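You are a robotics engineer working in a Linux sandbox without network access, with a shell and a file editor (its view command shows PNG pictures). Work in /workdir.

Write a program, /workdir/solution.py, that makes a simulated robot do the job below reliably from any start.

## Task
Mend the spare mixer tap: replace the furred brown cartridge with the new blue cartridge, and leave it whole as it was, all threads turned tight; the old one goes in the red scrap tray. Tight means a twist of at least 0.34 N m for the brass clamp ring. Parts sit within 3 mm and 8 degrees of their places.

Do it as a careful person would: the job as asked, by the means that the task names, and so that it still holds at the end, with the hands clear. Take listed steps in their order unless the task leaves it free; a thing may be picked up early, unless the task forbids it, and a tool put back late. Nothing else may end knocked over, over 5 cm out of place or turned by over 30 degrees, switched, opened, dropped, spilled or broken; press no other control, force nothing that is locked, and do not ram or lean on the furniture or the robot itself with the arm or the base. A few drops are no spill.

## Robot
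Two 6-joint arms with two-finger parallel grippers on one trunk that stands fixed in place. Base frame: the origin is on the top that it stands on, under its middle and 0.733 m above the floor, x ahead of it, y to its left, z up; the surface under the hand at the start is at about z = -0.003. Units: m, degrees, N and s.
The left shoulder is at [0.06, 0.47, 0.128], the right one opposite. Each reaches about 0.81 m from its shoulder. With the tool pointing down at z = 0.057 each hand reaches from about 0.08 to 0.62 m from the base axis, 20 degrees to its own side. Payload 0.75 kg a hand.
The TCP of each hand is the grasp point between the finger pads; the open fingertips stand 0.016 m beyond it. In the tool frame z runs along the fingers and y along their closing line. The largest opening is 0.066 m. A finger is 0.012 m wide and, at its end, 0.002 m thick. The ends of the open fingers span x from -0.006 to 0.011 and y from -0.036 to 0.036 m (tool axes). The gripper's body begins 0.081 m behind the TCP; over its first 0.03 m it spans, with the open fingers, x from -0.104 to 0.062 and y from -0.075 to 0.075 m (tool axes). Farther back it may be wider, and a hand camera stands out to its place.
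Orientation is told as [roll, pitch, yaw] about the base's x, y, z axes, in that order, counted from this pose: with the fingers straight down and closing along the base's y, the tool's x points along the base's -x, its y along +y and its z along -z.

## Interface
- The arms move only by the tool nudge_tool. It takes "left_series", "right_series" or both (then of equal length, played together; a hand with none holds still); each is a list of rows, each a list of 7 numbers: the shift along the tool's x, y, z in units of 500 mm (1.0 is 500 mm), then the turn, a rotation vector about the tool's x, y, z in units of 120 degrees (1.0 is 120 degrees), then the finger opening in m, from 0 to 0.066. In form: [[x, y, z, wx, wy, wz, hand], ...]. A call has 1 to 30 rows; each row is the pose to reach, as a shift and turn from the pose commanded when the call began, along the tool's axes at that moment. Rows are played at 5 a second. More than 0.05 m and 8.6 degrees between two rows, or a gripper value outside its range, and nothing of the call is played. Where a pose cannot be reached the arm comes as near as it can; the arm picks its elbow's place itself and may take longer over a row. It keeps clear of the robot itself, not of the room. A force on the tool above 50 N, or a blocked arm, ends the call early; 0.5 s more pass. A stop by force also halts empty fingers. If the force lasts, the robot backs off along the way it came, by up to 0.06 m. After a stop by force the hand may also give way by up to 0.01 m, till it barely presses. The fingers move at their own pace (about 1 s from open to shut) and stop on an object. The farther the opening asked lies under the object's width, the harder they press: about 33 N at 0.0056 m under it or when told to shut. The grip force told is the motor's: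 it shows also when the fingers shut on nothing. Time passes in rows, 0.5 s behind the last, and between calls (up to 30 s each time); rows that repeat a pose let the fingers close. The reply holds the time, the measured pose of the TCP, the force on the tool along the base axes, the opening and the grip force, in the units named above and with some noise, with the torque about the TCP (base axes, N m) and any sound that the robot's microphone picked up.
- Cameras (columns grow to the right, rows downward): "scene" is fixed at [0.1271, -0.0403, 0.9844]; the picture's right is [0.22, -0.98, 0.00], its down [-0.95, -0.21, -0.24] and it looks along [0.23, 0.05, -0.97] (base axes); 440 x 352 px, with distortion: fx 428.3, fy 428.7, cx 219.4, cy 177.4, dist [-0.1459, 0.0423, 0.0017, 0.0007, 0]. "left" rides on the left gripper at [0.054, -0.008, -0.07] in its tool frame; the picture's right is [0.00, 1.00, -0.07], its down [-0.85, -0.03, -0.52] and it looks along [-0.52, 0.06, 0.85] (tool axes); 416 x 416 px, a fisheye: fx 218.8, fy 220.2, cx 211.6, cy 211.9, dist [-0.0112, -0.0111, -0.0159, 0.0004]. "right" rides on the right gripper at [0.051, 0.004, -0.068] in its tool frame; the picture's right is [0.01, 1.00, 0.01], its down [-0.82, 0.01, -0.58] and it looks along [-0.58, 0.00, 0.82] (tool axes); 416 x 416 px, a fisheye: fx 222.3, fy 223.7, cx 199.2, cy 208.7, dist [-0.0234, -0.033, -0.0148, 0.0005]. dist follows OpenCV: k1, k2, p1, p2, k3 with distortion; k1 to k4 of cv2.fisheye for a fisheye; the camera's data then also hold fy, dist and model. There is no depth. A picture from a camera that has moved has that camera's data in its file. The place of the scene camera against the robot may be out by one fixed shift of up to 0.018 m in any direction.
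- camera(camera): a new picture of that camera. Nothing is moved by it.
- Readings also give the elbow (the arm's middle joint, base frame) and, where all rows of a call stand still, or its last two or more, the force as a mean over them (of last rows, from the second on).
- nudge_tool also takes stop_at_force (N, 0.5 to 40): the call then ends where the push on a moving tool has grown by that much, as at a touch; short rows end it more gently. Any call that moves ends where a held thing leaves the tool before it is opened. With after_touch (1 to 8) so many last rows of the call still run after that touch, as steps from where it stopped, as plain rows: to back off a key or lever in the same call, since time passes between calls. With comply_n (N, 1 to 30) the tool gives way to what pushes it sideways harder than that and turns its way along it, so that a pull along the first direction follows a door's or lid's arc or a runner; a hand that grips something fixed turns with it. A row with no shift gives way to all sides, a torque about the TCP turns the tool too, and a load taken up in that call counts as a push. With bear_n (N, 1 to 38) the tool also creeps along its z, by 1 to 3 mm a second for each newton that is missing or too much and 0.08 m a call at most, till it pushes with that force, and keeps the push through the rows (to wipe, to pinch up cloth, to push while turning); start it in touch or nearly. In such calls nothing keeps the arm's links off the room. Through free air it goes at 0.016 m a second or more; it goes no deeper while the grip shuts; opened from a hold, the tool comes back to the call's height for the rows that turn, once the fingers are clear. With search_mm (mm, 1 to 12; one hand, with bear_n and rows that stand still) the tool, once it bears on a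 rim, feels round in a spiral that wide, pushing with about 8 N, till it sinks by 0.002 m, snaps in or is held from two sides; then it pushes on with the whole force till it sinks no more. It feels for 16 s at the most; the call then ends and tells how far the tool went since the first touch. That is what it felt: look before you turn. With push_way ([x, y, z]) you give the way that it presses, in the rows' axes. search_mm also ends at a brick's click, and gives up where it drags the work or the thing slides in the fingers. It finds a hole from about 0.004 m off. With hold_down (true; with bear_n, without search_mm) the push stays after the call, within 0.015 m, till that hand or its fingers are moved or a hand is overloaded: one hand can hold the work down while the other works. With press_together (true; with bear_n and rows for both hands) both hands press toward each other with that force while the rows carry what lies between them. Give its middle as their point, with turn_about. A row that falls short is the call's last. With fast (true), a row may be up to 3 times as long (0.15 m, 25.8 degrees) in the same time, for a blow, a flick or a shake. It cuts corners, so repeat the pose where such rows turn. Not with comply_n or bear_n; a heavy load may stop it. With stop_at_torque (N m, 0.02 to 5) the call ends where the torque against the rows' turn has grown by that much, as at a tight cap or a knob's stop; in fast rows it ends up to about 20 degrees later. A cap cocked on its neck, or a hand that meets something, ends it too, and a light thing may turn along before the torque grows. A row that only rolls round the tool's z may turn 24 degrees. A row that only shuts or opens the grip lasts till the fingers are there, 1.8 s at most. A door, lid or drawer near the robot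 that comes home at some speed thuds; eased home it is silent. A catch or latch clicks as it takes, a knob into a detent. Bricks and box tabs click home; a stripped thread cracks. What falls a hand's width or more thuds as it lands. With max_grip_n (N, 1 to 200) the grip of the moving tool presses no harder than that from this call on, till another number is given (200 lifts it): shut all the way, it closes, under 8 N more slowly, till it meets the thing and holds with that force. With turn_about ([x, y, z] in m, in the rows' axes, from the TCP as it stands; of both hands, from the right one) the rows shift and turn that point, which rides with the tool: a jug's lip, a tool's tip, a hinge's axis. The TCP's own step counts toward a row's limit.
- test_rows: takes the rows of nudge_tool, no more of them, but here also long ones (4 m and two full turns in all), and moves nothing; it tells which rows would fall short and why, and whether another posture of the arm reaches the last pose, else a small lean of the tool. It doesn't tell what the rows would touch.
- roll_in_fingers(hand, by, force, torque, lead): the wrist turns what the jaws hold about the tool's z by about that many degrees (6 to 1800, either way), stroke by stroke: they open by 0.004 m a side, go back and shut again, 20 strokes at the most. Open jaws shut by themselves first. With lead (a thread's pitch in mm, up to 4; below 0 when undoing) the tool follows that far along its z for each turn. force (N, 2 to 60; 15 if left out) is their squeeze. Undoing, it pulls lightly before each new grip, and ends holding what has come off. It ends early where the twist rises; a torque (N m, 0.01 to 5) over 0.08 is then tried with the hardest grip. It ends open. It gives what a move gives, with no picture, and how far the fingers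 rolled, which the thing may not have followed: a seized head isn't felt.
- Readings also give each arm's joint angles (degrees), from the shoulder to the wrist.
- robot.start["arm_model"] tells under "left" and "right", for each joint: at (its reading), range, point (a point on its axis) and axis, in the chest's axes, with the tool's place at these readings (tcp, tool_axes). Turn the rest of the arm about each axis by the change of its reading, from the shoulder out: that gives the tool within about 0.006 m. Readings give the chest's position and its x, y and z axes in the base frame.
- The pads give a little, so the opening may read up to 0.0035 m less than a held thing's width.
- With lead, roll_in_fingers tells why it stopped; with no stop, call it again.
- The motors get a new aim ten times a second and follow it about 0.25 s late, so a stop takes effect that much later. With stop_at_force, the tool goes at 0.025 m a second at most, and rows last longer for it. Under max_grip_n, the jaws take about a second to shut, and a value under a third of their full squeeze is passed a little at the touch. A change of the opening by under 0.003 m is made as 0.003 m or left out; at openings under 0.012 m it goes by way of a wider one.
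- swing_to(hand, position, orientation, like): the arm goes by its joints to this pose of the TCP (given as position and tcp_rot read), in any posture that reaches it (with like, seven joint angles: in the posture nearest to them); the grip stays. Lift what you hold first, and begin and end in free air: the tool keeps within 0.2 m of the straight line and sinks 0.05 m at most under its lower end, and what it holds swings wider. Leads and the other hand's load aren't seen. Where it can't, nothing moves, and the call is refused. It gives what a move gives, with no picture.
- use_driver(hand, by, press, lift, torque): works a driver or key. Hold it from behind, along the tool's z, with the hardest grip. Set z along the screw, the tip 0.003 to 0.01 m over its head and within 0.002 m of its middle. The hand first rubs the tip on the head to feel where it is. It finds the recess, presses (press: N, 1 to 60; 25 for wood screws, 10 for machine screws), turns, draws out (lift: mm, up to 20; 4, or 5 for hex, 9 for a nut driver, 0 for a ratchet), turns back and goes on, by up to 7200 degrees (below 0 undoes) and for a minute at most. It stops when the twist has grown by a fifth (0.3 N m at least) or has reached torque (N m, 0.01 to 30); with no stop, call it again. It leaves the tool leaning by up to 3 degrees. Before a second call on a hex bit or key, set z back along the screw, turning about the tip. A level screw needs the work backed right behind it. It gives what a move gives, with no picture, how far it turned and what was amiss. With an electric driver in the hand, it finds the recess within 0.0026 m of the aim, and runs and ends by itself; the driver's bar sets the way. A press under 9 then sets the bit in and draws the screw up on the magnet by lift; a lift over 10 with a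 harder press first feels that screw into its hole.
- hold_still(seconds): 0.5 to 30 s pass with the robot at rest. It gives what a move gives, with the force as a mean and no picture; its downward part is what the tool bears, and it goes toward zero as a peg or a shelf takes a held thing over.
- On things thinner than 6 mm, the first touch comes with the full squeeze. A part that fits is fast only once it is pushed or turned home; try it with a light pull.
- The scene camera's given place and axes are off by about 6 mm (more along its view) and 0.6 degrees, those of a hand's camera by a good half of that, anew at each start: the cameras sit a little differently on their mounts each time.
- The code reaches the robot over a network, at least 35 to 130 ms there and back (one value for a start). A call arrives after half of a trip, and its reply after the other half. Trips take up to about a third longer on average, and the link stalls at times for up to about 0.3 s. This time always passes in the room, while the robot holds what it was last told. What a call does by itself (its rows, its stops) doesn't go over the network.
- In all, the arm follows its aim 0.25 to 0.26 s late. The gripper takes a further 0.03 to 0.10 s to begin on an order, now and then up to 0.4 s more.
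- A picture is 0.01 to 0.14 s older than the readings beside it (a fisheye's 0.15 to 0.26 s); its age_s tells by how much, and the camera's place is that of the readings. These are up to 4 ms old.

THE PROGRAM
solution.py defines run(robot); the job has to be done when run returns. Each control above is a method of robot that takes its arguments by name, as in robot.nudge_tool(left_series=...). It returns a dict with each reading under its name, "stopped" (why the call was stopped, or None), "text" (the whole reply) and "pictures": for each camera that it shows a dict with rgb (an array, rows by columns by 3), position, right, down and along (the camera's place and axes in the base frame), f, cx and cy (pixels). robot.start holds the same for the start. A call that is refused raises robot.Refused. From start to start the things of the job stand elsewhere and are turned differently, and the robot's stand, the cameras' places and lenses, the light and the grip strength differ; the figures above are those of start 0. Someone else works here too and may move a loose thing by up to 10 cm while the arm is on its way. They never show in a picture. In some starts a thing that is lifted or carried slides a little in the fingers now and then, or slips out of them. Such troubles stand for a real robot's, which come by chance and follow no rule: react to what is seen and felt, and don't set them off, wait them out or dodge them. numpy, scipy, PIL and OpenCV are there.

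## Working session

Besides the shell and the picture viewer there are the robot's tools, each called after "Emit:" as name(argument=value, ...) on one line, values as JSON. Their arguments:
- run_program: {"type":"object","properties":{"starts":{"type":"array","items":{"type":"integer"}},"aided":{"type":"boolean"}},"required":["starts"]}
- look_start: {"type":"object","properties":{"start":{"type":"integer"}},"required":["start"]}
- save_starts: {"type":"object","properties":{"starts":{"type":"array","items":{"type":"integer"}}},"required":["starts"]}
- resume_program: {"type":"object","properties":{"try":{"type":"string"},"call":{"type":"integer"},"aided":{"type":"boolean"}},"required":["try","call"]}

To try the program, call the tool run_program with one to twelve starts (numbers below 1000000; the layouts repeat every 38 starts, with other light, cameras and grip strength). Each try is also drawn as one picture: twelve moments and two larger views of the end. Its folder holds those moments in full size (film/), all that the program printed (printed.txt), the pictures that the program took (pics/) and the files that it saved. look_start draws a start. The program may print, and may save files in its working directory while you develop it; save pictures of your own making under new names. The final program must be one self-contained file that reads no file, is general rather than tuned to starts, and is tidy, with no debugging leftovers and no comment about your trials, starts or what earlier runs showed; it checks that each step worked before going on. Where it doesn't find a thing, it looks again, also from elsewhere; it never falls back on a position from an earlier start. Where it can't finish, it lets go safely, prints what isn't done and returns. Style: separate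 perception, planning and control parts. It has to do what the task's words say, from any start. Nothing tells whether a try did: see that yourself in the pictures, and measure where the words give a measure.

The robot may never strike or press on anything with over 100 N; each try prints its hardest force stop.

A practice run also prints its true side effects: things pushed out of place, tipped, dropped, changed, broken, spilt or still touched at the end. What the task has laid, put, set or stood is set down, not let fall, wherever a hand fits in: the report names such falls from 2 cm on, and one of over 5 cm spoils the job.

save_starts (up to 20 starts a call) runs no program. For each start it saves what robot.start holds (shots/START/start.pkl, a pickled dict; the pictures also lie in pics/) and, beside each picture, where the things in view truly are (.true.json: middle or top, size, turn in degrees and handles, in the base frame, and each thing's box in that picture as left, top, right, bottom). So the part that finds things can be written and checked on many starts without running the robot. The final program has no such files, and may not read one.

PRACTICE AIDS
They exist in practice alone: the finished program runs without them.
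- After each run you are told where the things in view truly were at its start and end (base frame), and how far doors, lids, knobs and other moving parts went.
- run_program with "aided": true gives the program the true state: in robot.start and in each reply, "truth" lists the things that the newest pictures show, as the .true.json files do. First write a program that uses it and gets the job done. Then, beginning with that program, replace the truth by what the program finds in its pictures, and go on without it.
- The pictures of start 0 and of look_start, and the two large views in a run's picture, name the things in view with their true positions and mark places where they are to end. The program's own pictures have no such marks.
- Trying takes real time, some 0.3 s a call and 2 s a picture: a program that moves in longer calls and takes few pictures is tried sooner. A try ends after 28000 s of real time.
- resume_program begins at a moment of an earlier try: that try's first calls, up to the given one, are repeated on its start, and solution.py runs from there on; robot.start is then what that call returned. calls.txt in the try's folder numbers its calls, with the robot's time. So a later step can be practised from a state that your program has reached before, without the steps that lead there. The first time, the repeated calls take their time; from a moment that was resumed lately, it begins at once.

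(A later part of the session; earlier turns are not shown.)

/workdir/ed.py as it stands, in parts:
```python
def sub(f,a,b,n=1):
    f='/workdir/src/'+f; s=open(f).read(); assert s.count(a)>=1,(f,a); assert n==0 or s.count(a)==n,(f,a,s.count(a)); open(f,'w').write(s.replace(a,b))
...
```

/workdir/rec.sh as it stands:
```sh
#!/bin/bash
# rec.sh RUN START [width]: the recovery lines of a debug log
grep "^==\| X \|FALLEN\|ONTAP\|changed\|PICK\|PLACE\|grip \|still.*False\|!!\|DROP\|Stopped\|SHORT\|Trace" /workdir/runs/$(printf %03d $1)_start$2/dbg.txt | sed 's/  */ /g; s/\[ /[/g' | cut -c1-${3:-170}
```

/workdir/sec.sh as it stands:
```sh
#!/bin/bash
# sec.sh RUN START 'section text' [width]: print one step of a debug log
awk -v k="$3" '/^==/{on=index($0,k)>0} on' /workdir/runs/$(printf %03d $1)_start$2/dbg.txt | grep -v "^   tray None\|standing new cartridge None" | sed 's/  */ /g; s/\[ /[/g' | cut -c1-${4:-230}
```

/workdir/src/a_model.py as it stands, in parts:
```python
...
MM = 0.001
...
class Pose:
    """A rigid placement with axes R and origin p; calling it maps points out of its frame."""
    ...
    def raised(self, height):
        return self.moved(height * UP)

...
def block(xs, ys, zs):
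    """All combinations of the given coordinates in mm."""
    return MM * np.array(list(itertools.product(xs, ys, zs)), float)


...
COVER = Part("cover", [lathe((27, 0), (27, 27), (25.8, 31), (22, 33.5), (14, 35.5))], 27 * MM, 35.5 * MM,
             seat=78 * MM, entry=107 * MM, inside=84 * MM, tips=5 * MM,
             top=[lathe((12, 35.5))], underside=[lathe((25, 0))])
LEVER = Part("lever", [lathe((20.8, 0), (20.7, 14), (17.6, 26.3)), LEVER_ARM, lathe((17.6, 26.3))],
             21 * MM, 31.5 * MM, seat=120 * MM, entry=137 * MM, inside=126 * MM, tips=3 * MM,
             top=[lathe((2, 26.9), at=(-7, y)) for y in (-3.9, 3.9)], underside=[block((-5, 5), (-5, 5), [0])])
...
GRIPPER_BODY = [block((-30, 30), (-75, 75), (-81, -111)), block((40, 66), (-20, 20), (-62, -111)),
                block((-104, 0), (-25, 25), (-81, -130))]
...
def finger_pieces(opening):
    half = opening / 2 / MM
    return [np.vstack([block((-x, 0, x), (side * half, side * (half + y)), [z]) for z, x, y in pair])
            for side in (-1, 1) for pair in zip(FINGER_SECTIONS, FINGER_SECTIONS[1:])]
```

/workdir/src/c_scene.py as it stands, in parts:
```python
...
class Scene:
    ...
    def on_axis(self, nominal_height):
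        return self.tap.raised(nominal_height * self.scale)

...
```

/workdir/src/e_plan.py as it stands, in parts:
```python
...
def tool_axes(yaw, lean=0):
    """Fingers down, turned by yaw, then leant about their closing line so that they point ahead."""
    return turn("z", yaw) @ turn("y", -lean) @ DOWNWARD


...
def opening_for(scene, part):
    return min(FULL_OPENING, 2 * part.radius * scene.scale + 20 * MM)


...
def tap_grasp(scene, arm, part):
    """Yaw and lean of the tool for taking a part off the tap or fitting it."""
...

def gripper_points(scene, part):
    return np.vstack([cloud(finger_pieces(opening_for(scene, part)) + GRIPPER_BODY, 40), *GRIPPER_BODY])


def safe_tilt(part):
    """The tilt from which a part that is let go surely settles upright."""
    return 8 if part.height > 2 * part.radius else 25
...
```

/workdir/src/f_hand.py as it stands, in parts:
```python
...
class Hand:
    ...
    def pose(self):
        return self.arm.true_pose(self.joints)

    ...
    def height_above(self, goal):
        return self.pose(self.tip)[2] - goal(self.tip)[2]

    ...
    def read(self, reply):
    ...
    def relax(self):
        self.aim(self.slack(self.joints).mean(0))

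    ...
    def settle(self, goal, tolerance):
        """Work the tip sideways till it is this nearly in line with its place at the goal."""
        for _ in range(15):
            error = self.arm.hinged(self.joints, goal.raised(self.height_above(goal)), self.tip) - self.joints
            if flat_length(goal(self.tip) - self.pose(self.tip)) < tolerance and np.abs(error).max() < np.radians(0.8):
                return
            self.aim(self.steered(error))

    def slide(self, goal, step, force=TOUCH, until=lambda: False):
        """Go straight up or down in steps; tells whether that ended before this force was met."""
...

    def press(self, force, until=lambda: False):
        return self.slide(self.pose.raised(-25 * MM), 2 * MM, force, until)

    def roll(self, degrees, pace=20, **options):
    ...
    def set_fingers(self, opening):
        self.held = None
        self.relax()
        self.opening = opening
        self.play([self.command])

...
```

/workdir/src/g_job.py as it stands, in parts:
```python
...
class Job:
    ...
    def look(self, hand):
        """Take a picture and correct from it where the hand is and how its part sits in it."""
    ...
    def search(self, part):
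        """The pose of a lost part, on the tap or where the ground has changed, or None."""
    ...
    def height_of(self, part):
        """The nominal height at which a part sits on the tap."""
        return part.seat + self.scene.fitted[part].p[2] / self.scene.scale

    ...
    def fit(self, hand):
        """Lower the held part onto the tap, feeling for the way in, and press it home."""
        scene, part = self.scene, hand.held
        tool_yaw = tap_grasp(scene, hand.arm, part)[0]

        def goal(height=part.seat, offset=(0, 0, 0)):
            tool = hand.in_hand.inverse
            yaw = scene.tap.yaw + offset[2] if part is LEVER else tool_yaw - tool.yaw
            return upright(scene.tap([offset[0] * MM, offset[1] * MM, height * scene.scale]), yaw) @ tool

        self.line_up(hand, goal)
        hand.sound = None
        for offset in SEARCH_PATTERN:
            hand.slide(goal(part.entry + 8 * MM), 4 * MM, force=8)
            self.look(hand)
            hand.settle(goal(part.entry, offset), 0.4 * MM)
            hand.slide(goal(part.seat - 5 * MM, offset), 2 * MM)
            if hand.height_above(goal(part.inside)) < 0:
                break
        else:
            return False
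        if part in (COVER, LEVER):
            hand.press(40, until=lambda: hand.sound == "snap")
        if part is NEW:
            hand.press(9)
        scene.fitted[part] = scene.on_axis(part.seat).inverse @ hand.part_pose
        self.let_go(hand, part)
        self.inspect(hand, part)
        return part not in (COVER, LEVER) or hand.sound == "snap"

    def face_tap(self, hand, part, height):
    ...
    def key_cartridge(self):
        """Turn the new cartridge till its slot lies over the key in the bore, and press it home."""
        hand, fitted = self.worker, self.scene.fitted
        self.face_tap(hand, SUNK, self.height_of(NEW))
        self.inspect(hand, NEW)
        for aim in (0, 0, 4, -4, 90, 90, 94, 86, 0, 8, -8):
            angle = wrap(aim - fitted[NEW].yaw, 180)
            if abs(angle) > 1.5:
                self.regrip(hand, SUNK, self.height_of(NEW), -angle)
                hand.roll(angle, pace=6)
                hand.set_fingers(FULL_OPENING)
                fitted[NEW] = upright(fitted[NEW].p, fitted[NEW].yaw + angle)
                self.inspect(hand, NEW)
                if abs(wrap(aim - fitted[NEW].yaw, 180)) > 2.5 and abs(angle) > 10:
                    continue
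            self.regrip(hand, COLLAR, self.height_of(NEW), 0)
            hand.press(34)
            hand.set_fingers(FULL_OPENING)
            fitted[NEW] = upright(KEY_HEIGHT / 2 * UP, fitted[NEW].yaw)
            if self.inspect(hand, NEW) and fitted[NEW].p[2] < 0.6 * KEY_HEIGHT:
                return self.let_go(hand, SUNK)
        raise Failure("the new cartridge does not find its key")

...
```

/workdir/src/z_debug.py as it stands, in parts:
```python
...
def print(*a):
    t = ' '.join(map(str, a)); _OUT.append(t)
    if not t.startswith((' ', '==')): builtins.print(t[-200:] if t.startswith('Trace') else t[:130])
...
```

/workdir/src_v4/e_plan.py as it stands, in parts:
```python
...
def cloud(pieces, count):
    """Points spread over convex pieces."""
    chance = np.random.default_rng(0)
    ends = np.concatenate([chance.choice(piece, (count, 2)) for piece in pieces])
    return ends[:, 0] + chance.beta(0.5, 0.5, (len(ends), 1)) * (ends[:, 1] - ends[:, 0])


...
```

```bash
cd /workdir && sed -n 230,275p runs/043_start111/dbg.txt | sed 's/  */ /g; s/\[ /[/g' | cut -c1-230
```

```text
 still old cartridge True [44.8 -209.2 3.6] y14.0 t0.2 TRUE [45.5 -207.5 3.7] y17 t0 0.44
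 changed [40.6 -142.3 11.2]
 look#84 c750 r d[-2.6 -0.2 -1.4][-0.2 0.6 -0. ] tap[-0.8 0. ]-0.1 [77 73]/[77 85] 
 tray ('[47.4 -209. 0. ] y80.3 t0.0', array([55.7, 47.7])) [46.5 -208.4 10.2]
 look#85 c754 r d[1. 0.9 3.7][0.3 -0.4 -0.1] tap[0.5 -0.4]-0.2 [73 58]/[73 58] 
 tray None [46.5 -208.4 10.2]
 new [26.6 -142.1 3.8] y-3.8 t0.6 TRUE centre [53.5 -144.3 14.8] y168 t90 0.31 0.32
 FALLEN #85 new cartridge [41.7 -141.7 11.2] y2.9 t0.0 -> [20.9 -139.9 13.8] y76.4 t88.6 0.43 TRUE centre [53.5 -144.3 14.8] y168 t90
 look#86 c760 l d[-1. 0.5 1.1][-0.2 -0. -0. ] tap[0.4 -0.4]0.2 [112 67]/[123 67] 
 tray None [46.5 -208.4 10.2]
 look#87 c763 l d[-0.7 -0.1 -2.7][0.3 0.4 0.2] tap[-1.2 0.1]0.3 [137 62]/[146 62] 
 tray None [46.5 -208.4 10.2]
 ONTAP #87 new cartridge -> None 0.15 TRUE centre [53.5 -144.3 14.8] y168 t90
 PICK right new cartridge spin -90 slant 45 [37.8 49. 63.4 30.2 97.6 45.9]
 look#88 c771 r d[-1.3 -1.4 -2.3][-0.2 0.3 0.1] tap[-0.3 0.9]-0.1 [83 88]/[84 90] 
 still new cartridge True [20.7 -140.7 14.7] y74.2 t89.1 TRUE centre [53.5 -144.3 14.8] y168 t90 0.62
 look#89 c774 r d[-0.5 0.2 0.1][-0.1 0.1 0.1] tap[0.2 -0. ]-0.1 [69 54]/[98 54] 
 still new cartridge True [20.9 -140.8 14.8] y-88.4 t90.5 TRUE centre [53.5 -144.3 14.8] y168 t90 0.63
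 slide c786 True n9 r0.47 to 11 xs[-0.1 0. ] dev2.0 el0.1: 27.3/-0.1 23.4/-0.0 17.0/-0.3 13.6/-0.2 11.3/-0.3 F[-3.9, -2.4, 4.3]
 look#90 c788 r d[-0.7 0.3 -0.8][-0.1 0.1 0.1] tap[0.4 -0.1]-0.1 [57 25]/[86 25] 
 still new cartridge True [20.3 -140.6 14.7] y-96.4 t91.8 TRUE centre [53.5 -144.3 14.8] y168 t90 0.62
 settle n11 [0.1 0.3]
 grip new cartridge True w33.8 ratio 1.042 TRUE centre [53.5 -144.3 14.8] y168 t90
 slot [20.3 -140.6 14.7] y83.6 t91.8 TRUE centre [53.5 -144.3 14.8] y168 t90
 PLACE [-106. -129.8 2.1] y-88.1 t8.0 [90.4 17.6 112.1 -46.9 58.1 117. ] 1.0s
 look#91 c807 r d[1. 0.2 4.4][0.9 -0.1 -0. ] tap[-0.1 -0.1]0.4 held 0.52 d[0.1 1.3 -0.8] [115 40]/[116 40] | [-107.3 -126.6 161.5] y-88.7 t8.4 TRUE [-98.9 -127.4 160. ] y-97 t7
 tray None [-93.1 -188.3 196.1]
 look#92 c810 r d[-0.1 0.2 0.9][-0.2 0. 0.1] tap[-0. -0.2]0.1 held 0.56 d[0.2 0. 0.2] [35 5]/[45 20] | [-107.2 -129.7 29.8] y-88.7 t9.4 TRUE [-100.6 -131.1 29.6] y-97 t8
 slide c823 False n12 r0.40 to -15 xs[-0.1 -0.1] dev2.1 el0.0: 24.0/-0.2 20.6/-0.3 18.1/-0.3 15.2/-0.3 13.9/-0.0 9.4/-0.3 7.4/-0.2 4.9/-0.3 4.4/0.2 4.2/0.6 F[-0.1, -6.2, 10.7]
 slide c833 True n8 r0.40 to 74 xs[-0. -0.1] dev1.6 el-0.1: 51.6/-2.1 59.3/-2.0 65.5/-2.0 72.7/-1.9 73.9/-2.0 F[-0.8, 5.5, -6.3]
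 look#93 c835 r d[0.4 -0.3 0.3][0.1 0. 0.1] tap[0.1 0.2]0.0 [41 28]/[68 28] 
 still new cartridge True [-106.5 -127.9 -0.8] y-91.5 t0.2 TRUE [-105.4 -127.6 0. ] y-96 t0 0.62
 look#94 c840 r d[-0.5 0.9 -2.1][0.1 0.4 -0. ] tap[0.2 0. ]-0.3 [71 68]/[72 68] 
 tray ('[-45.5 -187.8 0. ] y91.4 t0.0', array([52.5, 48. ])) [-44.1 -186.5 10.2]
 still new cartridge True [-106.5 -128.7 0.4] y-93.8 t0.1 TRUE [-105.4 -127.6 0. ] y-96 t0 0.51
 PICK left new cartridge spin -105 slant 0 [78.3 52.7 41.8 -4.3 87.4 -122.8]
 look#95 c849 l d[-3.4 2.6 2.2][0.3 0.2 -0.1] tap[0.3 -0.5]-0.1 [64 41]/[84 41] 
 still new cartridge True [-106.2 -128. -0. ] y-100.1 t0.2 TRUE [-105.4 -127.6 0. ] y-96 t0 0.52
 look#96 c852 l d[-0. -0. -0.][-0. -0. -0.] tap[0. 0.]0.0 [27 34]/[54 34] [22 34]/[54 34] [28 34]/[55 34] 
 still new cartridge True [-105.9 -128.4 0. ] y-99.0 t0.3 TRUE [-105.4 -127.6 0. ] y-96 t0 0.61
 slide c868 True n13 r0.57 to 20 xs[-0.1 -0.2] dev2.2 el0.4: 40.7/-0.5 35.1/-0.6 32.1/-0.2 24.5/-0.6 20.5/-0.5 F[-4.1, 17.1, 1.7]
 look#97 c870 l d[-0.9 0.6 -0. ][-0. 0.1 -0.2] tap[0. 0.]0.0 [6 17]/[22 17] 
 still new cartridge True [-106.2 -127.9 -0.2] y-99.6 t0.4 TRUE [-105.4 -127.6 0. ] y-96 t0 0.55
 settle n7 [-0.3 -0.1]
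 grip new cartridge True w31.1 ratio 0.959 TRUE [-105.4 -127.6 0. ] y-96 t0
 slot [-106.2 -127.9 -0.2] y80.4 t0.4 TRUE [-105.4 -127.6 0. ] y-96 t0
```

```bash
cd /workdir && ./sec.sh 43 111 'put on the cover' 220 | grep -v "look#\|settle" | head -60
```

```text
== put on the cover (call 1273, t 1591.0, cpu 62)
 still cover True [56.1 189.1 0.1] y-27.8 t0.4 TRUE [52. 188.9 -0. ] y-27 t0 0.58
 PICK left cover spin -0 slant 0 [37.1 16.9 108.6 -4.4 56.4 7.8]
 still cover True [56. 189.2 0.4] y-27.8 t0.6 TRUE [52. 188.9 -0. ] y-27 t0 0.58
 still cover True [54.5 189.4 1.7] y-27.8 t0.3 TRUE [52. 188.9 -0. ] y-27 t0 0.56
 slide c1299 True n11 r0.39 to 7 xs[-0.1 0.1] dev1.2 el-0.1: 20.1/0.0 15.1/0.0 9.8/-0.1 7.6/-0.0 5.9/-0.0 F[-1.6, 2.8, 4.7]
 still cover True [54.7 189. 0.4] y-27.8 t0.5 TRUE [52. 188.9 -0. ] y-27 t0 0.49
 grip cover True w57.0 ratio 0.977 TRUE [52. 188.9 -0. ] y-27 t0
 slide c1327 True n13 r0.49 to 115 xs[-0.1 0.1] dev1.7 el0.1: 128.5/-0.4 125.7/-0.3 122.7/-0.2 119.6/-0.2 114.8/-0.3 F[-5.2, 8.2, -1.2]
 slide c1353 False n22 r0.49 to 73 xs[-0.1 -0. ] dev1.3 el-0.2: 91.1/-0.3 89.6/-0.2 88.1/-0.1 84.6/-0.4 83.6/-0.4 81.2/-0.4 80.9/-0.2 79.7/-0.1 79.4/0.1 79.4/0.3 F[0.6, 3.1, 8.2]
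 !! call 1375 t=1688.5 stopped (left hand): the force on the tool passed its limit at 50 N (the readings are from after the stop); the commanded pose is now the measured one
 slide c1375 False n22 r0.49 to 56 xs[-0.1 -0. ] dev1.5 el0.7: 77.7/2.4 77.1/2.7 75.3/2.8 72.4/2.7 71.0/2.8 71.0/3.0 71.0/3.3 71.0/3.5 70.9/3.7 70.7/0.0 F[-4.9, 9.7, -4.0]
 slide c1383 True n6 r0.49 to 108 xs[-0.1 -0. ] dev0.8 el-0.2: 88.8/-2.6 94.4/-2.7 104.0/-2.3 105.9/-2.6 108.4/-2.7 F[3.1, -6.7, -4.2]
 inspect cover True dz0.7 y-0.2 0.42 TRUE [-0.6 0.1 78.6] y-1 t0
 slide c1402 True n11 r0.49 to 120 xs[-0.1 0. ] dev1.4 el0.1: 136.1/-0.1 131.5/-0.1 124.5/-0.4 122.9/0.0 117.7/-0.3 F[-2.1, 2.6, 2.5]
 slide c1413 True n7 r0.49 to 84 xs[-0.1 -0. ] dev1.2 el-0.1: 105.8/-0.2 100.4/-0.3 95.6/-0.3 93.3/-0.0 84.0/-0.6 F[-7.5, 13.6, -2.5]
 grip cover True w57.0 ratio 0.977 TRUE [-0.6 0.1 78.6] y-1 t0
 slide c1422 True n4 r0.49 to 83 xs[-0.1 -0. ] dev0.9 el-0.0: 78.8/-2.7 82.2/-2.6 82.6/-2.7 85.5/-2.6 F[3.5, -6.6, -5.0]
 slide c1432 True n10 r0.49 to 113 xs[-0.3 -0. ] dev0.8 el-0.4: 99.8/-2.8 103.3/-2.8 107.7/-2.6 109.4/-2.7 112.9/-2.7 F[1.1, -1.5, -7.1]
 slide c1443 True n11 r0.49 to 164 xs[-0.2 -0. ] dev1.0 el-0.1: 144.5/-2.6 149.5/-2.6 154.3/-2.7 160.0/-2.5 164.1/-2.4 F[4.9, -9.4, 0.0]
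 slide c1462 True n14 r0.49 to 115 xs[-0.2 0.1] dev2.4 el0.4: 129.3/-0.0 124.5/-0.3 121.2/-0.1 116.6/-0.2 114.8/-0.3 F[-1.2, 1.9, 3.9]
 slide c1489 False n22 r0.49 to 73 xs[-0.2 -0. ] dev1.3 el-0.1: 90.0/-0.5 89.6/-0.3 88.5/-0.2 87.1/-0.1 84.2/-0.2 80.3/-0.6 79.9/-0.3 79.8/-0.1 79.7/0.0 79.6/0.3 F[0.7, -1.4, 12.2]
 !! call 1508 t=1789.6 stopped (left hand): the force on the tool passed its limit at 50 N (the readings are from after the stop); the commanded pose is now the measured one
 slide c1508 False n19 r0.49 to 56 xs[-0.2 -0. ] dev1.1 el1.3: 79.5/1.9 79.2/2.1 78.4/2.3 78.4/2.5 77.2/2.6 75.2/2.9 73.9/3.0 73.8/3.3 73.8/3.7 73.9/0.0 F[-5.6, 9.6, -3.6]
 slide c1515 True n5 r0.49 to 109 xs[0. -0.] dev0.5 el0.1: 84.0/-2.5 91.0/-2.4 98.2/-2.3 104.0/-2.4 108.9/-2.3 F[6.9, -13.6, -1.0]
 inspect cover True dz1.1 y-0.6 0.39 TRUE [-0.6 0.1 78.6] y-2 t0
 slide c1538 True n10 r0.49 to 121 xs[0. 0.] dev1.3 el0.3: 136.9/-0.3 134.6/0.0 126.5/-0.3 122.1/-0.3 120.9/-0.3 F[-1.1, 5.0, 3.5]
 slide c1549 True n9 r0.49 to 84 xs[0. 0.1] dev0.8 el-0.1: 99.8/-0.2 95.4/-0.1 90.8/-0.1 86.0/-0.2 83.4/-0.2 F[-1.4, 1.5, 4.1]
 grip cover True w57.0 ratio 0.977 TRUE [-0.6 0.1 78.6] y-2 t0
 slide c1556 True n3 r0.49 to 84 xs[0. 0.1] dev0.4 el-0.0: 79.6/-2.4 81.2/-2.6 83.5/-2.7 F[1.2, -2.4, -5.9]
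 slide c1566 True n10 r0.49 to 111 xs[0. 0.1] dev0.6 el0.0: 99.7/-2.2 101.9/-2.4 102.3/-2.7 105.8/-2.6 110.1/-2.4 F[5.2, -10.2, -1.1]
 slide c1579 True n13 r0.49 to 164 xs[0. 0.1] dev1.0 el0.0: 149.2/-2.5 154.0/-2.4 159.8/-2.3 160.4/-2.7 167.4/-2.3 F[5.4, -8.5, 0.6]
 slide c1598 True n14 r0.49 to 115 xs[0. 0.] dev0.9 el0.0: 126.1/-0.3 120.7/-0.4 117.4/-0.4 115.7/-0.3 115.6/-0.1 F[1.1, -4.0, 6.0]
 slide c1622 False n22 r0.49 to 73 xs[0. -0.1] dev1.5 el-0.1: 91.9/-0.2 88.7/-0.4 87.8/-0.3 87.2/-0.1 81.7/-0.5 80.2/-0.5 79.7/-0.5 79.6/-0.3 79.5/-0.0 79.5/0.2 F[-2.8, 6.4, 7.6]
 !! call 1641 t=1890.8 stopped (left hand): the force on the tool passed its limit at 50 N (the readings are from after the stop); the commanded pose is now the measured one
 slide c1641 False n19 r0.49 to 56 xs[0. -0.1] dev1.5 el1.5: 79.0/1.8 78.4/2.1 76.7/2.3 75.5/2.5 74.5/2.7 73.3/3.0 73.4/3.3 73.4/3.5 73.3/3.7 73.4/0.0 F[-5.1, 9.1, -4.0]
 slide c1649 True n6 r0.49 to 108 xs[0. -0.1] dev1.1 el-0.1: 88.7/-2.5 95.8/-2.3 100.6/-2.6 107.3/-2.5 107.6/-2.8 F[-0.6, -0.3, -6.9]
 inspect cover True dz1.2 y-0.5 0.39 TRUE [-0.6 1. 78.6] y-4 t0
 slide c1667 True n10 r0.49 to 121 xs[0. 0.] dev1.0 el0.0: 138.8/-0.1 133.8/-0.1 127.5/-0.4 123.8/-0.3 118.7/-0.5 F[-7.7, 13.2, -3.7]
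 slide c1683 True n8 r0.49 to 84 xs[0. 0.1] dev1.4 el0.2: 101.5/-0.1 96.3/-0.2 92.4/-0.1 86.7/-0.3 84.7/-0.3 F[-1.1, 1.4, 4.0]
 grip cover True w56.8 ratio 0.973 TRUE [-0.6 1. 78.6] y-4 t0
 slide c1692 True n3 r0.49 to 84 xs[0. 0.1] dev0.4 el0.2: 79.0/-2.5 79.6/-2.8 85.1/-2.4 F[6.8, -11.5, -1.6]
 slide c1703 True n11 r0.49 to 112 xs[-0.1 0.1] dev0.7 el0.0: 102.3/-2.5 104.6/-2.5 106.5/-2.6 109.8/-2.5 112.5/-2.5 F[6.1, -9.5, -1.7]
 slide c1715 True n12 r0.49 to 164 xs[0. 0.1] dev1.1 el0.1: 148.4/-2.5 154.3/-2.3 158.0/-2.4 162.0/-2.5 164.2/-2.4 F[3.4, -6.0, -1.9]
 slide c1733 True n13 r0.49 to 115 xs[0. 0.] dev1.4 el0.6: 130.2/-0.1 124.5/-0.3 122.1/-0.1 117.9/-0.1 112.8/-0.3 F[-4.6, 8.1, -2.5]
 slide c1760 False n21 r0.49 to 73 xs[0. 0.] dev1.5 el-0.1: 92.8/-0.1 88.5/-0.5 87.5/-0.4 85.8/-0.4 85.5/-0.1 82.7/-0.3 81.2/-0.3 80.8/-0.1 79.7/0.0 79.4/0.2 F[-3.0, 7.5, 6.5]
 !! call 1774 t=1992.0 snap 
 slide c1774 True n14 r0.49 to 56 xs[0. 0.] dev0.7 el0.6: 78.6/1.8 78.5/2.0 78.2/2.3 76.3/2.4 75.4/2.6 F[4.7, -6.2, 28.7]
 slide c1782 True n6 r0.49 to 111 xs[-0. 0.] dev1.4 el-0.3: 90.5/-2.8 99.5/-2.5 106.8/-2.3 110.1/-2.5 110.6/-2.6 F[1.4, -1.4, -7.2]
 inspect cover True dz-0.2 y-0.3 0.40 TRUE [-0.6 0.1 77.7] y-7 t0
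```

```bash
cd /workdir && ./rec.sh 43 110 150 | grep -v "grip clamp" | head -70; sed -n 135,160p src/f_hand.py
```

```text
== look over the work (call 0, t 0, cpu 0)
== take off the lever (call 74, t 215.2, cpu 14)
 grip lever True w44.4 ratio 0.978 TRUE [-0. 0.7 119.3] y-0 t0
 !! call 118 t=259.2 pop 
 PLACE [-64.5 -135.6 0. ] y14.8 t0.0 [62.4 15.3 111.5 2.4 55.2 61.3] 1.0s
== take off the cover (call 160, t 300.6, cpu 17)
 grip cover True w57.6 ratio 0.987 TRUE [0.1 0.9 77.7] y-0 t0
 !! call 212 t=348.1 pop 
 PLACE [-82.5 -211.4 0. ] y13.3 t0.0 [63.3 1.1 132.6 0.4 45.7 63.4] 1.7s
== undo the clamp ring (call 263, t 398.6, cpu 21)
== lay the clamp ring aside (call 414, t 555.3, cpu 23)
 !! call 419 t=561.0 thud 
 X clamp ring TRUE [-17.7 -15.9 161.4] y-95 t1 -> TRUE centre [-11.4 -90.7 19.4] y139 t155
 changed [-10.2 -90.7 11.1] 
 FALLEN #52 clamp ring [-10.4 -90.4 11.1] y13.1 t0.0 -> [-12.1 -93.4 29.3] y-170.8 t175.8 0.45 TRUE centre [-11.4 -90.7 19.4] y139 t155
 ONTAP #54 clamp ring -> None 0.08 TRUE centre [-11.4 -90.7 19.4] y139 t155
 PICK right clamp ring spin 180 slant 135 [77.5 22.4 113.6 -63. 55. 127.7]
 PLACE [-147.3 68.3 23.2] y13.1 t90.0 [91.3 48.3 65.1 -52.8 67.7 -78.7] 1.3s
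 PICK left clamp ring spin -15 slant 60 [51.5 23.5 104.7 38.2 68.5 28.4]
 PLACE [-147.8 70.6 9.8] y-66.6 t25.0 [64.5 7.6 129.9 49.1 18.6 -67.8] 0.4s
 PICK right clamp ring spin -180 slant 3 [76.5 57.2 36.2 1.4 85.8 -24. ]
 PLACE [-145.2 58.7 0. ] y163.0 t0.0 [77.4 54. 43. -2. 84.7 108.3] 1.0s
== put the old cartridge in the tray (call 668, t 978.7, cpu 50)
 grip old cartridge True w31.2 ratio 0.962 TRUE [0.3 -0. 69.4] y-0 t0
 grip old cartridge True w31.2 ratio 0.962 TRUE [0.1 0.9 74. ] y-0 t0
 grip old cartridge True w31.2 ratio 0.962 TRUE [0.1 0.9 79.6] y-0 t0
 !! call 793 t=1086.8 thud 
 X old cartridge TRUE [40.2 -87.3 116.6] y-0 t1 -> TRUE centre [-19.5 -115.6 14.8] y238 t90
 changed [-13.6 -108.2 11.1] 
 FALLEN #94 old cartridge [-13.5 -107.8 11.1] y13.2 t0.0 -> [-1.3 -89.6 14.7] y-26.4 t88.3 0.37 TRUE centre [-19.5 -115.6 14.8] y238 t90
 ONTAP #96 old cartridge -> None 0.09 TRUE centre [-19.5 -115.6 14.8] y238 t90
 PICK right old cartridge spin 90 slant 87 [57.8 20.5 102.5 -1. 57.7 16.7]
 grip old cartridge True w31.2 ratio 0.962 TRUE centre [-19.5 -115.6 14.8] y238 t90
 PLACE [-118.3 -116.2 14.9] y133.5 t90.0 [75.4 19.3 103.8 -0.1 58.6 135.4] 0.1s
 PICK right old cartridge spin -105 slant 51 [90.9 39.8 80.5 -29.6 91.5 -15.4]
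 grip old cartridge True w31.2 ratio 0.962 TRUE centre [-140.9 -91.5 14.8] y134 t90
 PLACE [-31.6 -181.2 2.1] y116.8 t8.0 [78. 5.9 132.6 -59.2 51.9 121.5] 0.3s
 PICK right old cartridge spin -135 slant 0 [55. 7.6 117.8 -0.1 56.6 73.9]
 grip old cartridge True w31.2 ratio 0.962 TRUE [-26.5 -179.3 0. ] y-53 t0
== put in the new cartridge (call 1050, t 1452.8, cpu 73)
 PICK left new cartridge spin 15 slant 0 [51.9 16.6 105.8 0.9 57.7 51.7]
 grip new cartridge True w31.2 ratio 0.962 TRUE [-56.2 142.3 0. ] y131 t0
== turn the new cartridge onto its key (call 1139, t 1545.0, cpu 76)
 grip cartridge in the bore True w31.6 ratio 0.974 TRUE [-1.1 1.6 81.4] y142 t4
 grip cartridge in the bore True w31.6 ratio 0.974 TRUE [-1.1 1.6 81.4] y179 t4
 grip cartridge's collar True w21.6 ratio 0.961 TRUE [-1.1 1.6 81.4] y-178 t4
 !! call 1260 t=1662.5 stopped (right hand): the force on the tool passed its limit at 50 N (the readings are from after the stop); the commanded pose
== screw on the clamp ring (call 1273, t 1673.5, cpu 78)
 PICK right clamp ring spin -180 slant 0 [76.9 52.3 46.1 -0.4 83.4 107.3]
 !! call 1496 t=1955.2 stopped in row 19 (right hand): the torque grew by the amount asked; the commanded pose is now the measured one
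== put on the cover (call 1513, t 1968.1, cpu 82)
 PICK right cover spin -0 slant 9 [69.4 0.3 133. -12.4 45.5 78.5]
 grip cover True w57.2 ratio 0.980 TRUE [-81.3 -212. 0. ] y14 t0
 !! call 1625 t=2081.6 stopped (right hand): the force on the tool passed its limit at 50 N (the readings are from after the stop); the commanded pose
 grip cover True w57.2 ratio 0.980 TRUE [-0.8 0.7 78.6] y-0 t0
 !! call 1776 t=2201.1 stopped (right hand): the force on the tool passed its limit at 50 N (the readings are from after the stop); the commanded pose
 grip cover True w57.2 ratio 0.980 TRUE [-0.6 -0.2 78.6] y2 t0
 !! call 1906 t=2304.1 stopped (right hand): the force on the tool passed its limit at 50 N (the readings are from after the stop); the commanded pose
 grip cover True w57.2 ratio 0.980 TRUE [0.3 -0. 78.6] y4 t0
 !! call 2044 t=2413.2 stopped (right hand): the force on the tool passed its limit at 50 N (the readings are from after the stop); the commanded pose
 grip cover True w56.8 ratio 0.973 TRUE [0.3 -0. 78.6] y6 t0
 !! call 2180 t=2520.4 snap 
== put on the lever (call 2190, t 2529.1, cpu 91)
 PICK right lever spin -0 slant 0 [63.6 14.4 113.4 -0.4 53.8 65.8]
 grip lever True w44.4 ratio 0.978 TRUE [-65.5 -138.1 -0. ] y13 t0
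 !! call 2280 t=2619.0 snap 
== see that the old cartridge is still in the tray (call 2289, t 2626.8, cpu 94)
== take the hands away (call 2294, t 2639.1, cpu 94)
    def steered(self, error):
        """Leads that work off a joint error sideways and leave the shoulder and the elbow at ease."""
        limit = self.STEERING + np.abs(error)
        return np.where(self.STEERING > 0, np.clip(self.lead + 0.7 * error, -limit, limit),
                        self.slack(self.joints).mean(0))

    def settle(self, goal, tolerance):
        """Work the tip sideways till it is this nearly in line with its place at the goal."""
        for _ in range(15):
            error = self.arm.hinged(self.joints, goal.raised(self.height_above(goal)), self.tip) - self.joints
            if flat_length(goal(self.tip) - self.pose(self.tip)) < tolerance and np.abs(error).max() < np.radians(0.8):
                return
            self.aim(self.steered(error))

    def slide(self, goal, step, force=TOUCH, until=lambda: False):
        """Go straight up or down in steps; tells whether that ended before this force was met."""
        down = int(self.height_above(goal) > 0)
        way, excess, drift = 2 * down - 1, -np.radians(0.2), [self.extra_slack[down]] * 2
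        for _ in range(90):
            left = way * self.height_above(goal)
            if left < 0.7 * MM or until():
                return True
            advance = np.clip(left, 1.5 * MM, step)
            error = self.arm.hinged(self.joints, goal.raised(way * (left - advance)), self.tip) - self.joints
            levers = -self.arm.chain(self.joints)[1][2]
            lead = self.steered(error)
```

```bash
cd /workdir && cat > t25.py <<'E'
import glob, re, sys
for f in sorted(glob.glob('runs/0[3-9]*/dbg.txt')):
    if int(f[5:8]) < int(sys.argv[1]): continue
    secs = re.split(r'^== ', open(f).read(), flags=re.M)[1:]
    d = {s.split(' (')[0]: s for s in secs}
    if 'put on the cover' not in d: continue
    def n(k, w): return d[k].count(w) if k in d else -1
    print(f[5:-8], 'off L/C/O', n('take off the lever', 'grip lever'), n('take off the cover', 'grip cover'), n('put the old cartridge in the tray', 'grip old'),
          '| new', n('put in the new cartridge', 'grip new'), 'key', n('turn the new cartridge onto its key', 'in the bore True'), n('turn the new cartridge onto its key', "collar True"), 'ring', n('screw on the clamp ring', 'grip clamp'),
          'on C/L', n('put on the cover', 'grip cover'), n('put on the lever', 'grip lever'), 'stops', open(f).read().count('limit at 50'), 'drops', open(f).read().count('DROP'), open(f).read().count(' X '))
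E
python t25.py 33
```

```text
040_start11 off L/C/O 1 1 1 | new 1 key 1 1 ring -1 on C/L 1 1 stops 0 drops 1 0
040_start15 off L/C/O 1 1 3 | new 1 key 1 1 ring -1 on C/L 1 1 stops 1 drops 0 0
040_start22 off L/C/O 1 1 2 | new 1 key 1 1 ring -1 on C/L 1 1 stops 1 drops 0 0
040_start24 off L/C/O 1 1 4 | new 1 key 1 1 ring -1 on C/L 1 1 stops 1 drops 0 0
040_start7 off L/C/O 1 1 2 | new 1 key 2 1 ring -1 on C/L 1 1 stops 1 drops 0 0
042_start0 off L/C/O 1 1 1 | new 3 key 1 1 ring 7 on C/L 1 1 stops 1 drops 0 2
042_start16 off L/C/O 1 4 5 | new 1 key 1 1 ring 6 on C/L 1 1 stops 1 drops 0 2
042_start2 off L/C/O 2 1 1 | new 1 key 1 1 ring 5 on C/L 1 1 stops 0 drops 0 2
043_start103 off L/C/O 3 1 1 | new 3 key 1 1 ring 6 on C/L 1 1 stops 0 drops 0 2
043_start104 off L/C/O 1 1 5 | new 1 key 1 1 ring 6 on C/L 1 1 stops 0 drops 0 2
043_start106 off L/C/O 2 1 3 | new 1 key 2 2 ring 7 on C/L 1 1 stops 0 drops 0 2
043_start107 off L/C/O 1 4 2 | new 1 key 1 1 ring 7 on C/L 1 1 stops 1 drops 0 2
043_start110 off L/C/O 1 1 6 | new 1 key 2 1 ring 7 on C/L 5 1 stops 5 drops 0 2
043_start111 off L/C/O 1 1 2 | new 3 key 2 1 ring 7 on C/L 4 1 stops 3 drops 0 2
```

```bash
cd /workdir && cat rs.py ed.py; cp -r src src_v5; python - <<'E'
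from ed import *
sub('f_hand.py', '''    def press(self, force, until=lambda: False):
        return self.slide(self.pose.raised(-25 * MM), 2 * MM, force, until)
''', '''    def press(self, force):
        self.slide(self.pose.raised(-25 * MM), 2 * MM, force)

    def snap_in(self, depth, force):
        """Push down by this depth and with this force at most; tells whether a part is heard to snap in."""
        self.slide(self.pose.raised(-max(depth, MM)), 2 * MM, force, until=lambda: self.sound == "snap")
        return self.sound == "snap"
''')
sub('g_job.py', '''            hand.press(40, until=lambda: hand.sound == "snap")
''', '''            hand.snap_in(hand.height_above(goal(part.seat - 3 * MM)), 32)
''')
sub('g_job.py', '''        return part not in (COVER, LEVER) or hand.sound == "snap"
''', '''        return part not in (COVER, LEVER) or hand.sound == "snap" or self.press_home(hand, part)

    def press_home(self, hand, part):
        """Push with the fingertips on the top of a part that sits on the tap; tells whether it snaps in."""
        scene = self.scene
        tool = Pose(tool_axes(*tap_grasp(scene, hand.arm, part)))

        def goal(above=0):
            return Pose(tool.R, scene.on_axis(self.height_of(part) + part.height + above).p - tool(hand.tip))

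        hand.slide(goal(8 * MM), 4 * MM, force=15)
        hand.set_fingers(1.2 * part.radius * scene.scale)
        self.look(hand)
        hand.settle(goal(), 0.7 * MM)
        snapped = hand.snap_in(25 * MM, 42)
        hand.relax()
        hand.slide(goal(8 * MM), 4 * MM, force=15)
        return snapped
''')
E
./mk.sh d "put on the cover"; python rs.py 43 111 'put on the cover'
```

```text
# rs.py RUN START 'step': append the saved state of that step to solution.py
import sys,pickle,base64,glob
f=glob.glob(f'/workdir/runs/{int(sys.argv[1]):03d}_*start{sys.argv[2]}/dbg.pkl')[0]
S=pickle.load(open(f,'rb'))['states']; n=[k for k in S if sys.argv[3] in k][0]
open('/workdir/solution.py','a').write(f"_RESUME = {base64.b64encode(pickle.dumps((n,S[n])))!r}\n"); print(f.split('/')[3],n,'call',S[n][0])
def sub(f,a,b,n=1):
    f='/workdir/src/'+f; s=open(f).read(); assert s.count(a)>=1,(f,a); assert n==0 or s.count(a)==n,(f,a,s.count(a)); open(f,'w').write(s.replace(a,b))
def between(f,a,b,new):
    f='/workdir/src/'+f; s=open(f).read(); i=s.index(a); j=s.index(b,i+1) if b else len(s); open(f,'w').write(s[:i]+new+s[j:])
043_start111 put on the cover call 1273
```

Emit:
resume_program(try="043_start111", call=1273, aided=true)

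```text
start 111: the program ran to its end; ended at 1718 s after 145 calls; force stops 0; side effects: none; picture: runs/044_start111/film.png
truly, at the start (base frame, m): new blue cartridge middle [0.395, 0.168, 0.039], turned -100.0 degrees; chrome cover middle [0.305, 0.045, 0.106], turned -92.0 degrees; tap lever middle [0.271, 0.046, 0.149], turned -92.0 degrees; red scrap tray top [0.348, -0.182, 0.007], turned 78.0 degrees; spare mixer tap middle [0.273, 0.046, 0.051], turned -92.0 degrees; red scrap tray middle [0.348, -0.182, 0.014], turned 78.0 degrees; mixer work board middle [0.276, 0.029, -0.002], turned -90.0 degrees; mixer tap leaflet middle [0.577, 0.06, 0.124], turned -93.0 degrees
truly, at the end (base frame, m): new blue cartridge middle [0.305, 0.046, 0.114], turned 86.0 degrees; chrome cover middle [0.305, 0.045, 0.106], turned -92.0 degrees; tap lever middle [0.268, 0.192, 0.02], turned -90.0 degrees; furred brown cartridge middle [0.031, -0.116, 0.01], turned 97.0 degrees; red scrap tray top [0.251, -0.155, 0.007], turned 91.0 degrees; spare mixer tap middle [0.273, 0.046, 0.051], turned -92.0 degrees; mixer work board middle [0.277, 0.028, -0.002], turned -90.0 degrees; red scrap tray middle [0.251, -0.155, 0.014], turned 91.0 degrees; mixer tap leaflet middle [0.595, 0.064, 0.124], turned -87.0 degrees
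```

```bash
cd /workdir && ./sec.sh 44 111 'put on the cover' 240 | tail -16
```

```text
 grip cover True w57.0 ratio 0.977 TRUE [52. 188.9 -0. ] y-27 t0
 look#4 c1310 l d[0.7 2.3 1.4][0.1 -0.3 0.5] tap[-0. -0.3]-0.4 held 0.59 d[-0.5 0.1 0.6] [108 68]/[114 68] | [0.7 3. 163.1] y0.4 t10.1 TRUE [-1.7 5.6 161. ] y1 t11
 slide c1326 True n13 r0.49 to 115 xs[-0.1 0. ] dev2.6 el0.1: 131.6/-0.1 125.5/-0.4 123.1/-0.3 120.1/-0.2 114.4/-0.5 F[-5.2, 11.7, -3.3]
 look#5 c1328 l d[-0.3 0.2 -0.1][-0. -0. 0.] tap[0.1 0.1]0.0 held 0.60 d[0.4 -0.1 0.2] [106 49]/[106 49] | [-1. -0.4 114.1] y0.2 t3.9 TRUE [-1.6 1. 112.9] y-0 t5
 settle n15 [-0.5 -1.1]
 slide c1364 False n21 r0.49 to 73 xs[-0.1 -0.1] dev1.6 el0.1: 93.9/-0.3 92.6/-0.2 90.5/-0.2 89.0/-0.2 84.2/-0.5 82.9/-0.5 81.3/-0.4 81.0/-0.3 79.9/-0.1 79.8/0.1 F[1.2, -1.4, 9.5]
 slide c1379 True n15 r0.49 to 75 xs[-0.1 -0.1] dev1.1 el0.7: 79.4/1.9 77.8/2.1 77.7/2.4 76.9/2.6 75.1/2.6 F[4.3, -6.0, 27.9]
 slide c1387 True n6 r0.49 to 112 xs[-0.1 -0.1] dev0.5 el0.1: 91.6/-2.7 101.1/-2.2 105.6/-2.5 111.4/-2.6 114.8/-2.3 F[5.2, -12.5, 0.3]
 look#6 c1389 l d[-0.1 0. 0.2][-0.1 -0.1 -0. ] tap[0.1 0.1]0.1 [102 50]/[106 51] 
 inspect cover True dz-0.8 y0.3 0.43 TRUE [0.3 0.1 78.6] y-1 t0
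 slide c1392 True n3 r0.50 to 121 xs[-0.1 -0.1] dev2.1 el-0.3: 117.1/-2.4 119.5/-2.7 122.2/-2.6 F[0.2, -2.0, -6.8]
 look#7 c1396 l d[-0.1 0. -0.3][-0. 0. -0.] tap[-0. 0.]-0.1 [114 60]/[119 60] 
 !! call 1413 t=1716.1 snap 
 slide c1413 True n15 r0.50 to 99 xs[-0.1 -0.1] dev1.2 el0.3: 114.9/1.1 115.0/1.4 115.0/1.6 115.0/1.9 114.6/2.1 F[8.4, -12.4, 32.3]
 slide c1416 True n2 r0.50 to 121 xs[-0.1 -0.1] dev1.2 el0.1: 117.0/-2.5 120.4/-2.5 F[5.4, -10.9, -1.4]
 END calls 1416 pics 8 t 1718.4
```

```bash
cd /workdir && cat > t26.py <<'E'
import glob, re, sys
import numpy as np
seen=set()
for f in sorted(glob.glob('runs/0[2-9]*/dbg.txt'))[::-1]:
    st=f.split('start')[1].split('/')[0]
    if st in seen: continue
    secs = re.split(r'^== ', open(f).read(), flags=re.M)[1:]
    d = {s.split(' (')[0]: s for s in secs}
    if 'take off the cover' not in d or 'take off the lever' not in d: continue
    seen.add(st); out=[]
    for k,w in (('take off the lever','pop'),('take off the cover','pop'),('put on the cover','snap'),('put on the lever','snap')):
        if k not in d: continue
        L=d[k].split('\n'); n=0; F='?'
        for i,l in enumerate(L):
            if ' grip ' in l: n+=1
            if '!!' in l and w in l:
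                s=next((x for x in L[i:] if 'slide' in x),None)
                if s:
                    r=float(re.search(r' r([\d.]+)',s)[1]); leads=[float(x) for x in re.findall(r'\d/(-?[\d.]+)',s)]
                    if w=='pop': F=round((-min(leads)-0.2-4.5*min(r,.56))*np.pi/180*260/r)
                    else: F=round((max(leads)-0.2+min(r,.56))*np.pi/180*260/r)
                break
        out.append(f'{F}' + (f'(x{n})' if n>1 else ''))
    print(st,*out,end=' | ')
E
python t26.py
```

```text
112 20 10 | 111 21 19 27(x4) 22 | 110 6 7 21(x5) 23 | 108 15 2 | 107 8 13 30 21 | 106 21 5 7 17 | 104 17 9 11 25 | 103 16 10 13 21 | 6 4 7 | 2 18 13 8 21 | 19 3 4 | 16 14 4 5 17 | 10 14 14 | 0 12 4 4 23 | 7 4 3 5 7 | 3 4 18 | 24 2 10 6 22 | 22 13 5 6 8 | 15 20 4 16 ? | 11 12 10 24 16 | 18 7 15 | 14 15 3 | 17 4 16 | 21 16 9 | 9 13 4 | 8 12 1 | 30 17 3 | 5 12 3 8 20 | 1 5 2 24 16 | 
```

```bash
cd /workdir && python - <<'E'
from ed import *
sub('e_plan.py', '''def gripper_points(scene, part):
    return np.vstack([cloud(finger_pieces(opening_for(scene, part)) + GRIPPER_BODY, 40), *GRIPPER_BODY])
''', '''def gripper_points(scene, part):
    """Points of the gripper, opened for a part, and of the path along which its fingertips shut."""
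    opening = opening_for(scene, part)
    path = block((0, 10), np.linspace(-0.5, 0.5, 18) * opening / MM, [14])
    return np.vstack([cloud(finger_pieces(opening) + GRIPPER_BODY, 40), *GRIPPER_BODY, path])
''')
sub('g_job.py', 'hand.press(34)', 'hand.press(31)')
E
./mk.sh d; ./rec.sh 43 108 150 | head -60
```

```text
== look over the work (call 0, t 0, cpu 0)
== take off the lever (call 74, t 214.6, cpu 14)
 grip lever True w38.5 ratio 0.967 TRUE [0.1 -0. 120.3] y0 t0
 !! call 114 t=262.8 pop 
 !! call 130 t=278.9 thud 
 X lever TRUE [-14.4 102.1 169.9] y0 t3 -> TRUE centre [-34. 94.9 22.2] y209 t90
 changed [-46.6 114. 12.6]
 FALLEN #32 lever [-45.5 115.9 12.6] y1.1 t0.0 -> [-29. 131.1 18.3] y-72.6 t96.1 0.29 TRUE centre [-34. 94.9 22.2] y209 t90
 ONTAP #34 lever -> None 0.16 TRUE centre [-34. 94.9 22.2] y209 t90
 PICK left lever spin -90 slant 72 [70.3 19.1 108.1 -31.5 57.1 108.9]
 grip lever True w42.0 ratio 1.055 TRUE centre [-39.2 91.7 22.2] y198 t90
 PLACE [-56.9 199.4 8.8] y86.2 t25.0 [38.8 32.3 96.3 25.9 92.2 27.6] 2.6s
 !! call 222 t=470.4 stopped in row 8 (left hand): the held thing left the tool; the commanded pose is now the measured one
DROP lever at [-34.9 128.4 116.3] y2.0 t91.8 
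 changed [-62.3 103.2 12.6]
 FALLEN #47 lever [-60.8 105.2 12.6] y1.1 t0.0 -> [-62.7 117.5 33.1] y-76.8 t172.5 0.42 TRUE centre [-56. 82.9 21.1] y-77 t166
 ONTAP #49 lever -> None 0.17 TRUE centre [-56. 82.9 21.1] y-77 t166
 PICK left lever spin -105 slant 135 [82.5 24.3 107.4 -49.3 68.5 138.2]
 grip lever True w38.1 ratio 0.957 TRUE centre [-57. 82.9 21.1] y-78 t166
 PLACE [-42.8 197.7 20.8] y-178.9 t90.0 [38.9 31.4 95.4 24.4 90.9 27.7] 2.6s
 PICK left lever spin -105 slant 72 [66.1 8.7 122.3 -27.7 50.6 81.2]
 grip lever True w36.0 ratio 0.905 TRUE centre [-67.8 154.5 20.1] y-71 t110
 PLACE [-56.7 199.5 8.8] y100.6 t25.0 [39.3 30.6 98. 24.6 89.6 28.6] 2.6s
 still lever False [-56.4 199.3 0. ] y100.5 t0.0 TRUE centre [-71. 160.8 16.9] y9 t90 0.25 0.24
 still lever False [-55.7 199.3 0. ] y100.5 t0.0 TRUE centre [-71. 160.8 16.9] y9 t90 0.14 0.23
 changed [-66.4 190.2 12.6]
 FALLEN #73 lever [-65.2 192. 12.6] y1.0 t0.0 -> [-67.3 194.6 -1. ] y89.2 t3.6 0.24 TRUE centre [-71. 160.8 16.9] y9 t90
 ONTAP #75 lever -> None 0.01 TRUE centre [-71. 160.8 16.9] y9 t90
 PICK left lever spin -0 slant 0 [57.3 10.4 119.2 -3.9 54. 145.4]
 still lever False [-68.2 194. -1. ] y89.6 t3.6 TRUE centre [-71. 160.8 16.9] y9 t90 0.23 0.23
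 still lever False [-67.8 194.8 -1. ] y89.4 t3.6 TRUE centre [-71. 160.8 16.9] y9 t90 0.24 0.25
 changed [-66.7 187.5 12.6]
 FALLEN #87 lever [-65. 189.4 12.6] y0.9 t0.0 -> [-54.7 195.3 17.8] y-98.4 t91.5 0.25 TRUE centre [-71. 160.8 16.9] y9 t90
 ONTAP #89 lever -> None 0.15 TRUE centre [-71. 160.8 16.9] y9 t90
 PICK left lever spin -90 slant 72 [67.2 5.7 127.2 -29.3 44.7 92.4]
 grip lever True w38.8 ratio 0.975 TRUE centre [-73.1 160.7 17.9] y-39 t97
 PLACE [-56.6 199.5 8.8] y79.7 t25.0 [39. 31.1 97. 24.8 90.4 28.7] 2.8s
 still lever False [-56.9 199.2 0. ] y79.5 t0.0 TRUE [-60.3 194.8 0. ] y52 t0 0.30 0.30
 PICK left lever spin -0 slant 0 [55.3 9.4 120.5 -2.1 50.7 107. ]
 grip lever True w38.5 ratio 0.967 TRUE [-60.3 194.8 0. ] y52 t0
 PLACE [-2. 139.4 0. ] y1.0 t0.0 [53.3 21. 102.1 -0.4 57.3 51.2] 2.3s
== take off the cover (call 652, t 1277.4, cpu 121)
 !! call 686 t=1311.6 pop 
 grip cover True w50.0 ratio 0.977 TRUE [-0.7 -0.5 78.1] y0 t0
 PLACE [-48.2 216.5 0. ] y1.1 t0.0 [51.1 8.2 122. -1.1 50.3 49.6] 1.7s
== undo the clamp ring (call 743, t 1367.0, cpu 124)
 grip clamp ring True w43.4 ratio 0.974 TRUE [-0.7 -0.5 84.4] y0 t0
 grip clamp ring True w43.0 ratio 0.965 TRUE [0.4 -0.5 85.5] y-97 t0
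 grip clamp ring True w42.7 ratio 0.959 TRUE [0.4 0.5 86.5] y142 t0
 grip clamp ring True w42.3 ratio 0.950 TRUE [0.4 0.5 87.6] y20 t0
 grip clamp ring True w42.3 ratio 0.950 TRUE [0.4 0.5 88.6] y-102 t0
== lay the clamp ring aside (call 885, t 1515.1, cpu 126)
 !! call 890 t=1521.8 thud 
 X clamp ring TRUE [42.1 88.9 165.7] y136 t4 -> TRUE centre [33.6 152. 24.3] y-9 t90
 changed [36.8 152.7 12.6]
 FALLEN #130 clamp ring [36.9 154.5 12.6] y1.2 t0.0 -> [23.3 154.1 25.6] y-90.9 t92.1 0.55 TRUE centre [33.6 152. 24.3] y-9 t90
 ONTAP #132 clamp ring -> None 0.12 TRUE centre [33.6 152. 24.3] y-9 t90
 PICK left clamp ring spin -90 slant 69 [42.8 35.2 78.4 10. 86.7 27.9]
 grip clamp ring True w42.3 ratio 0.950 TRUE centre [33.6 152. 24.3] y-9 t90
 PLACE [106.2 240.5 9.8] y90.2 t25.0 [48.3 13.2 125.8 -77.7 32.5 111.5] 2.6s
```

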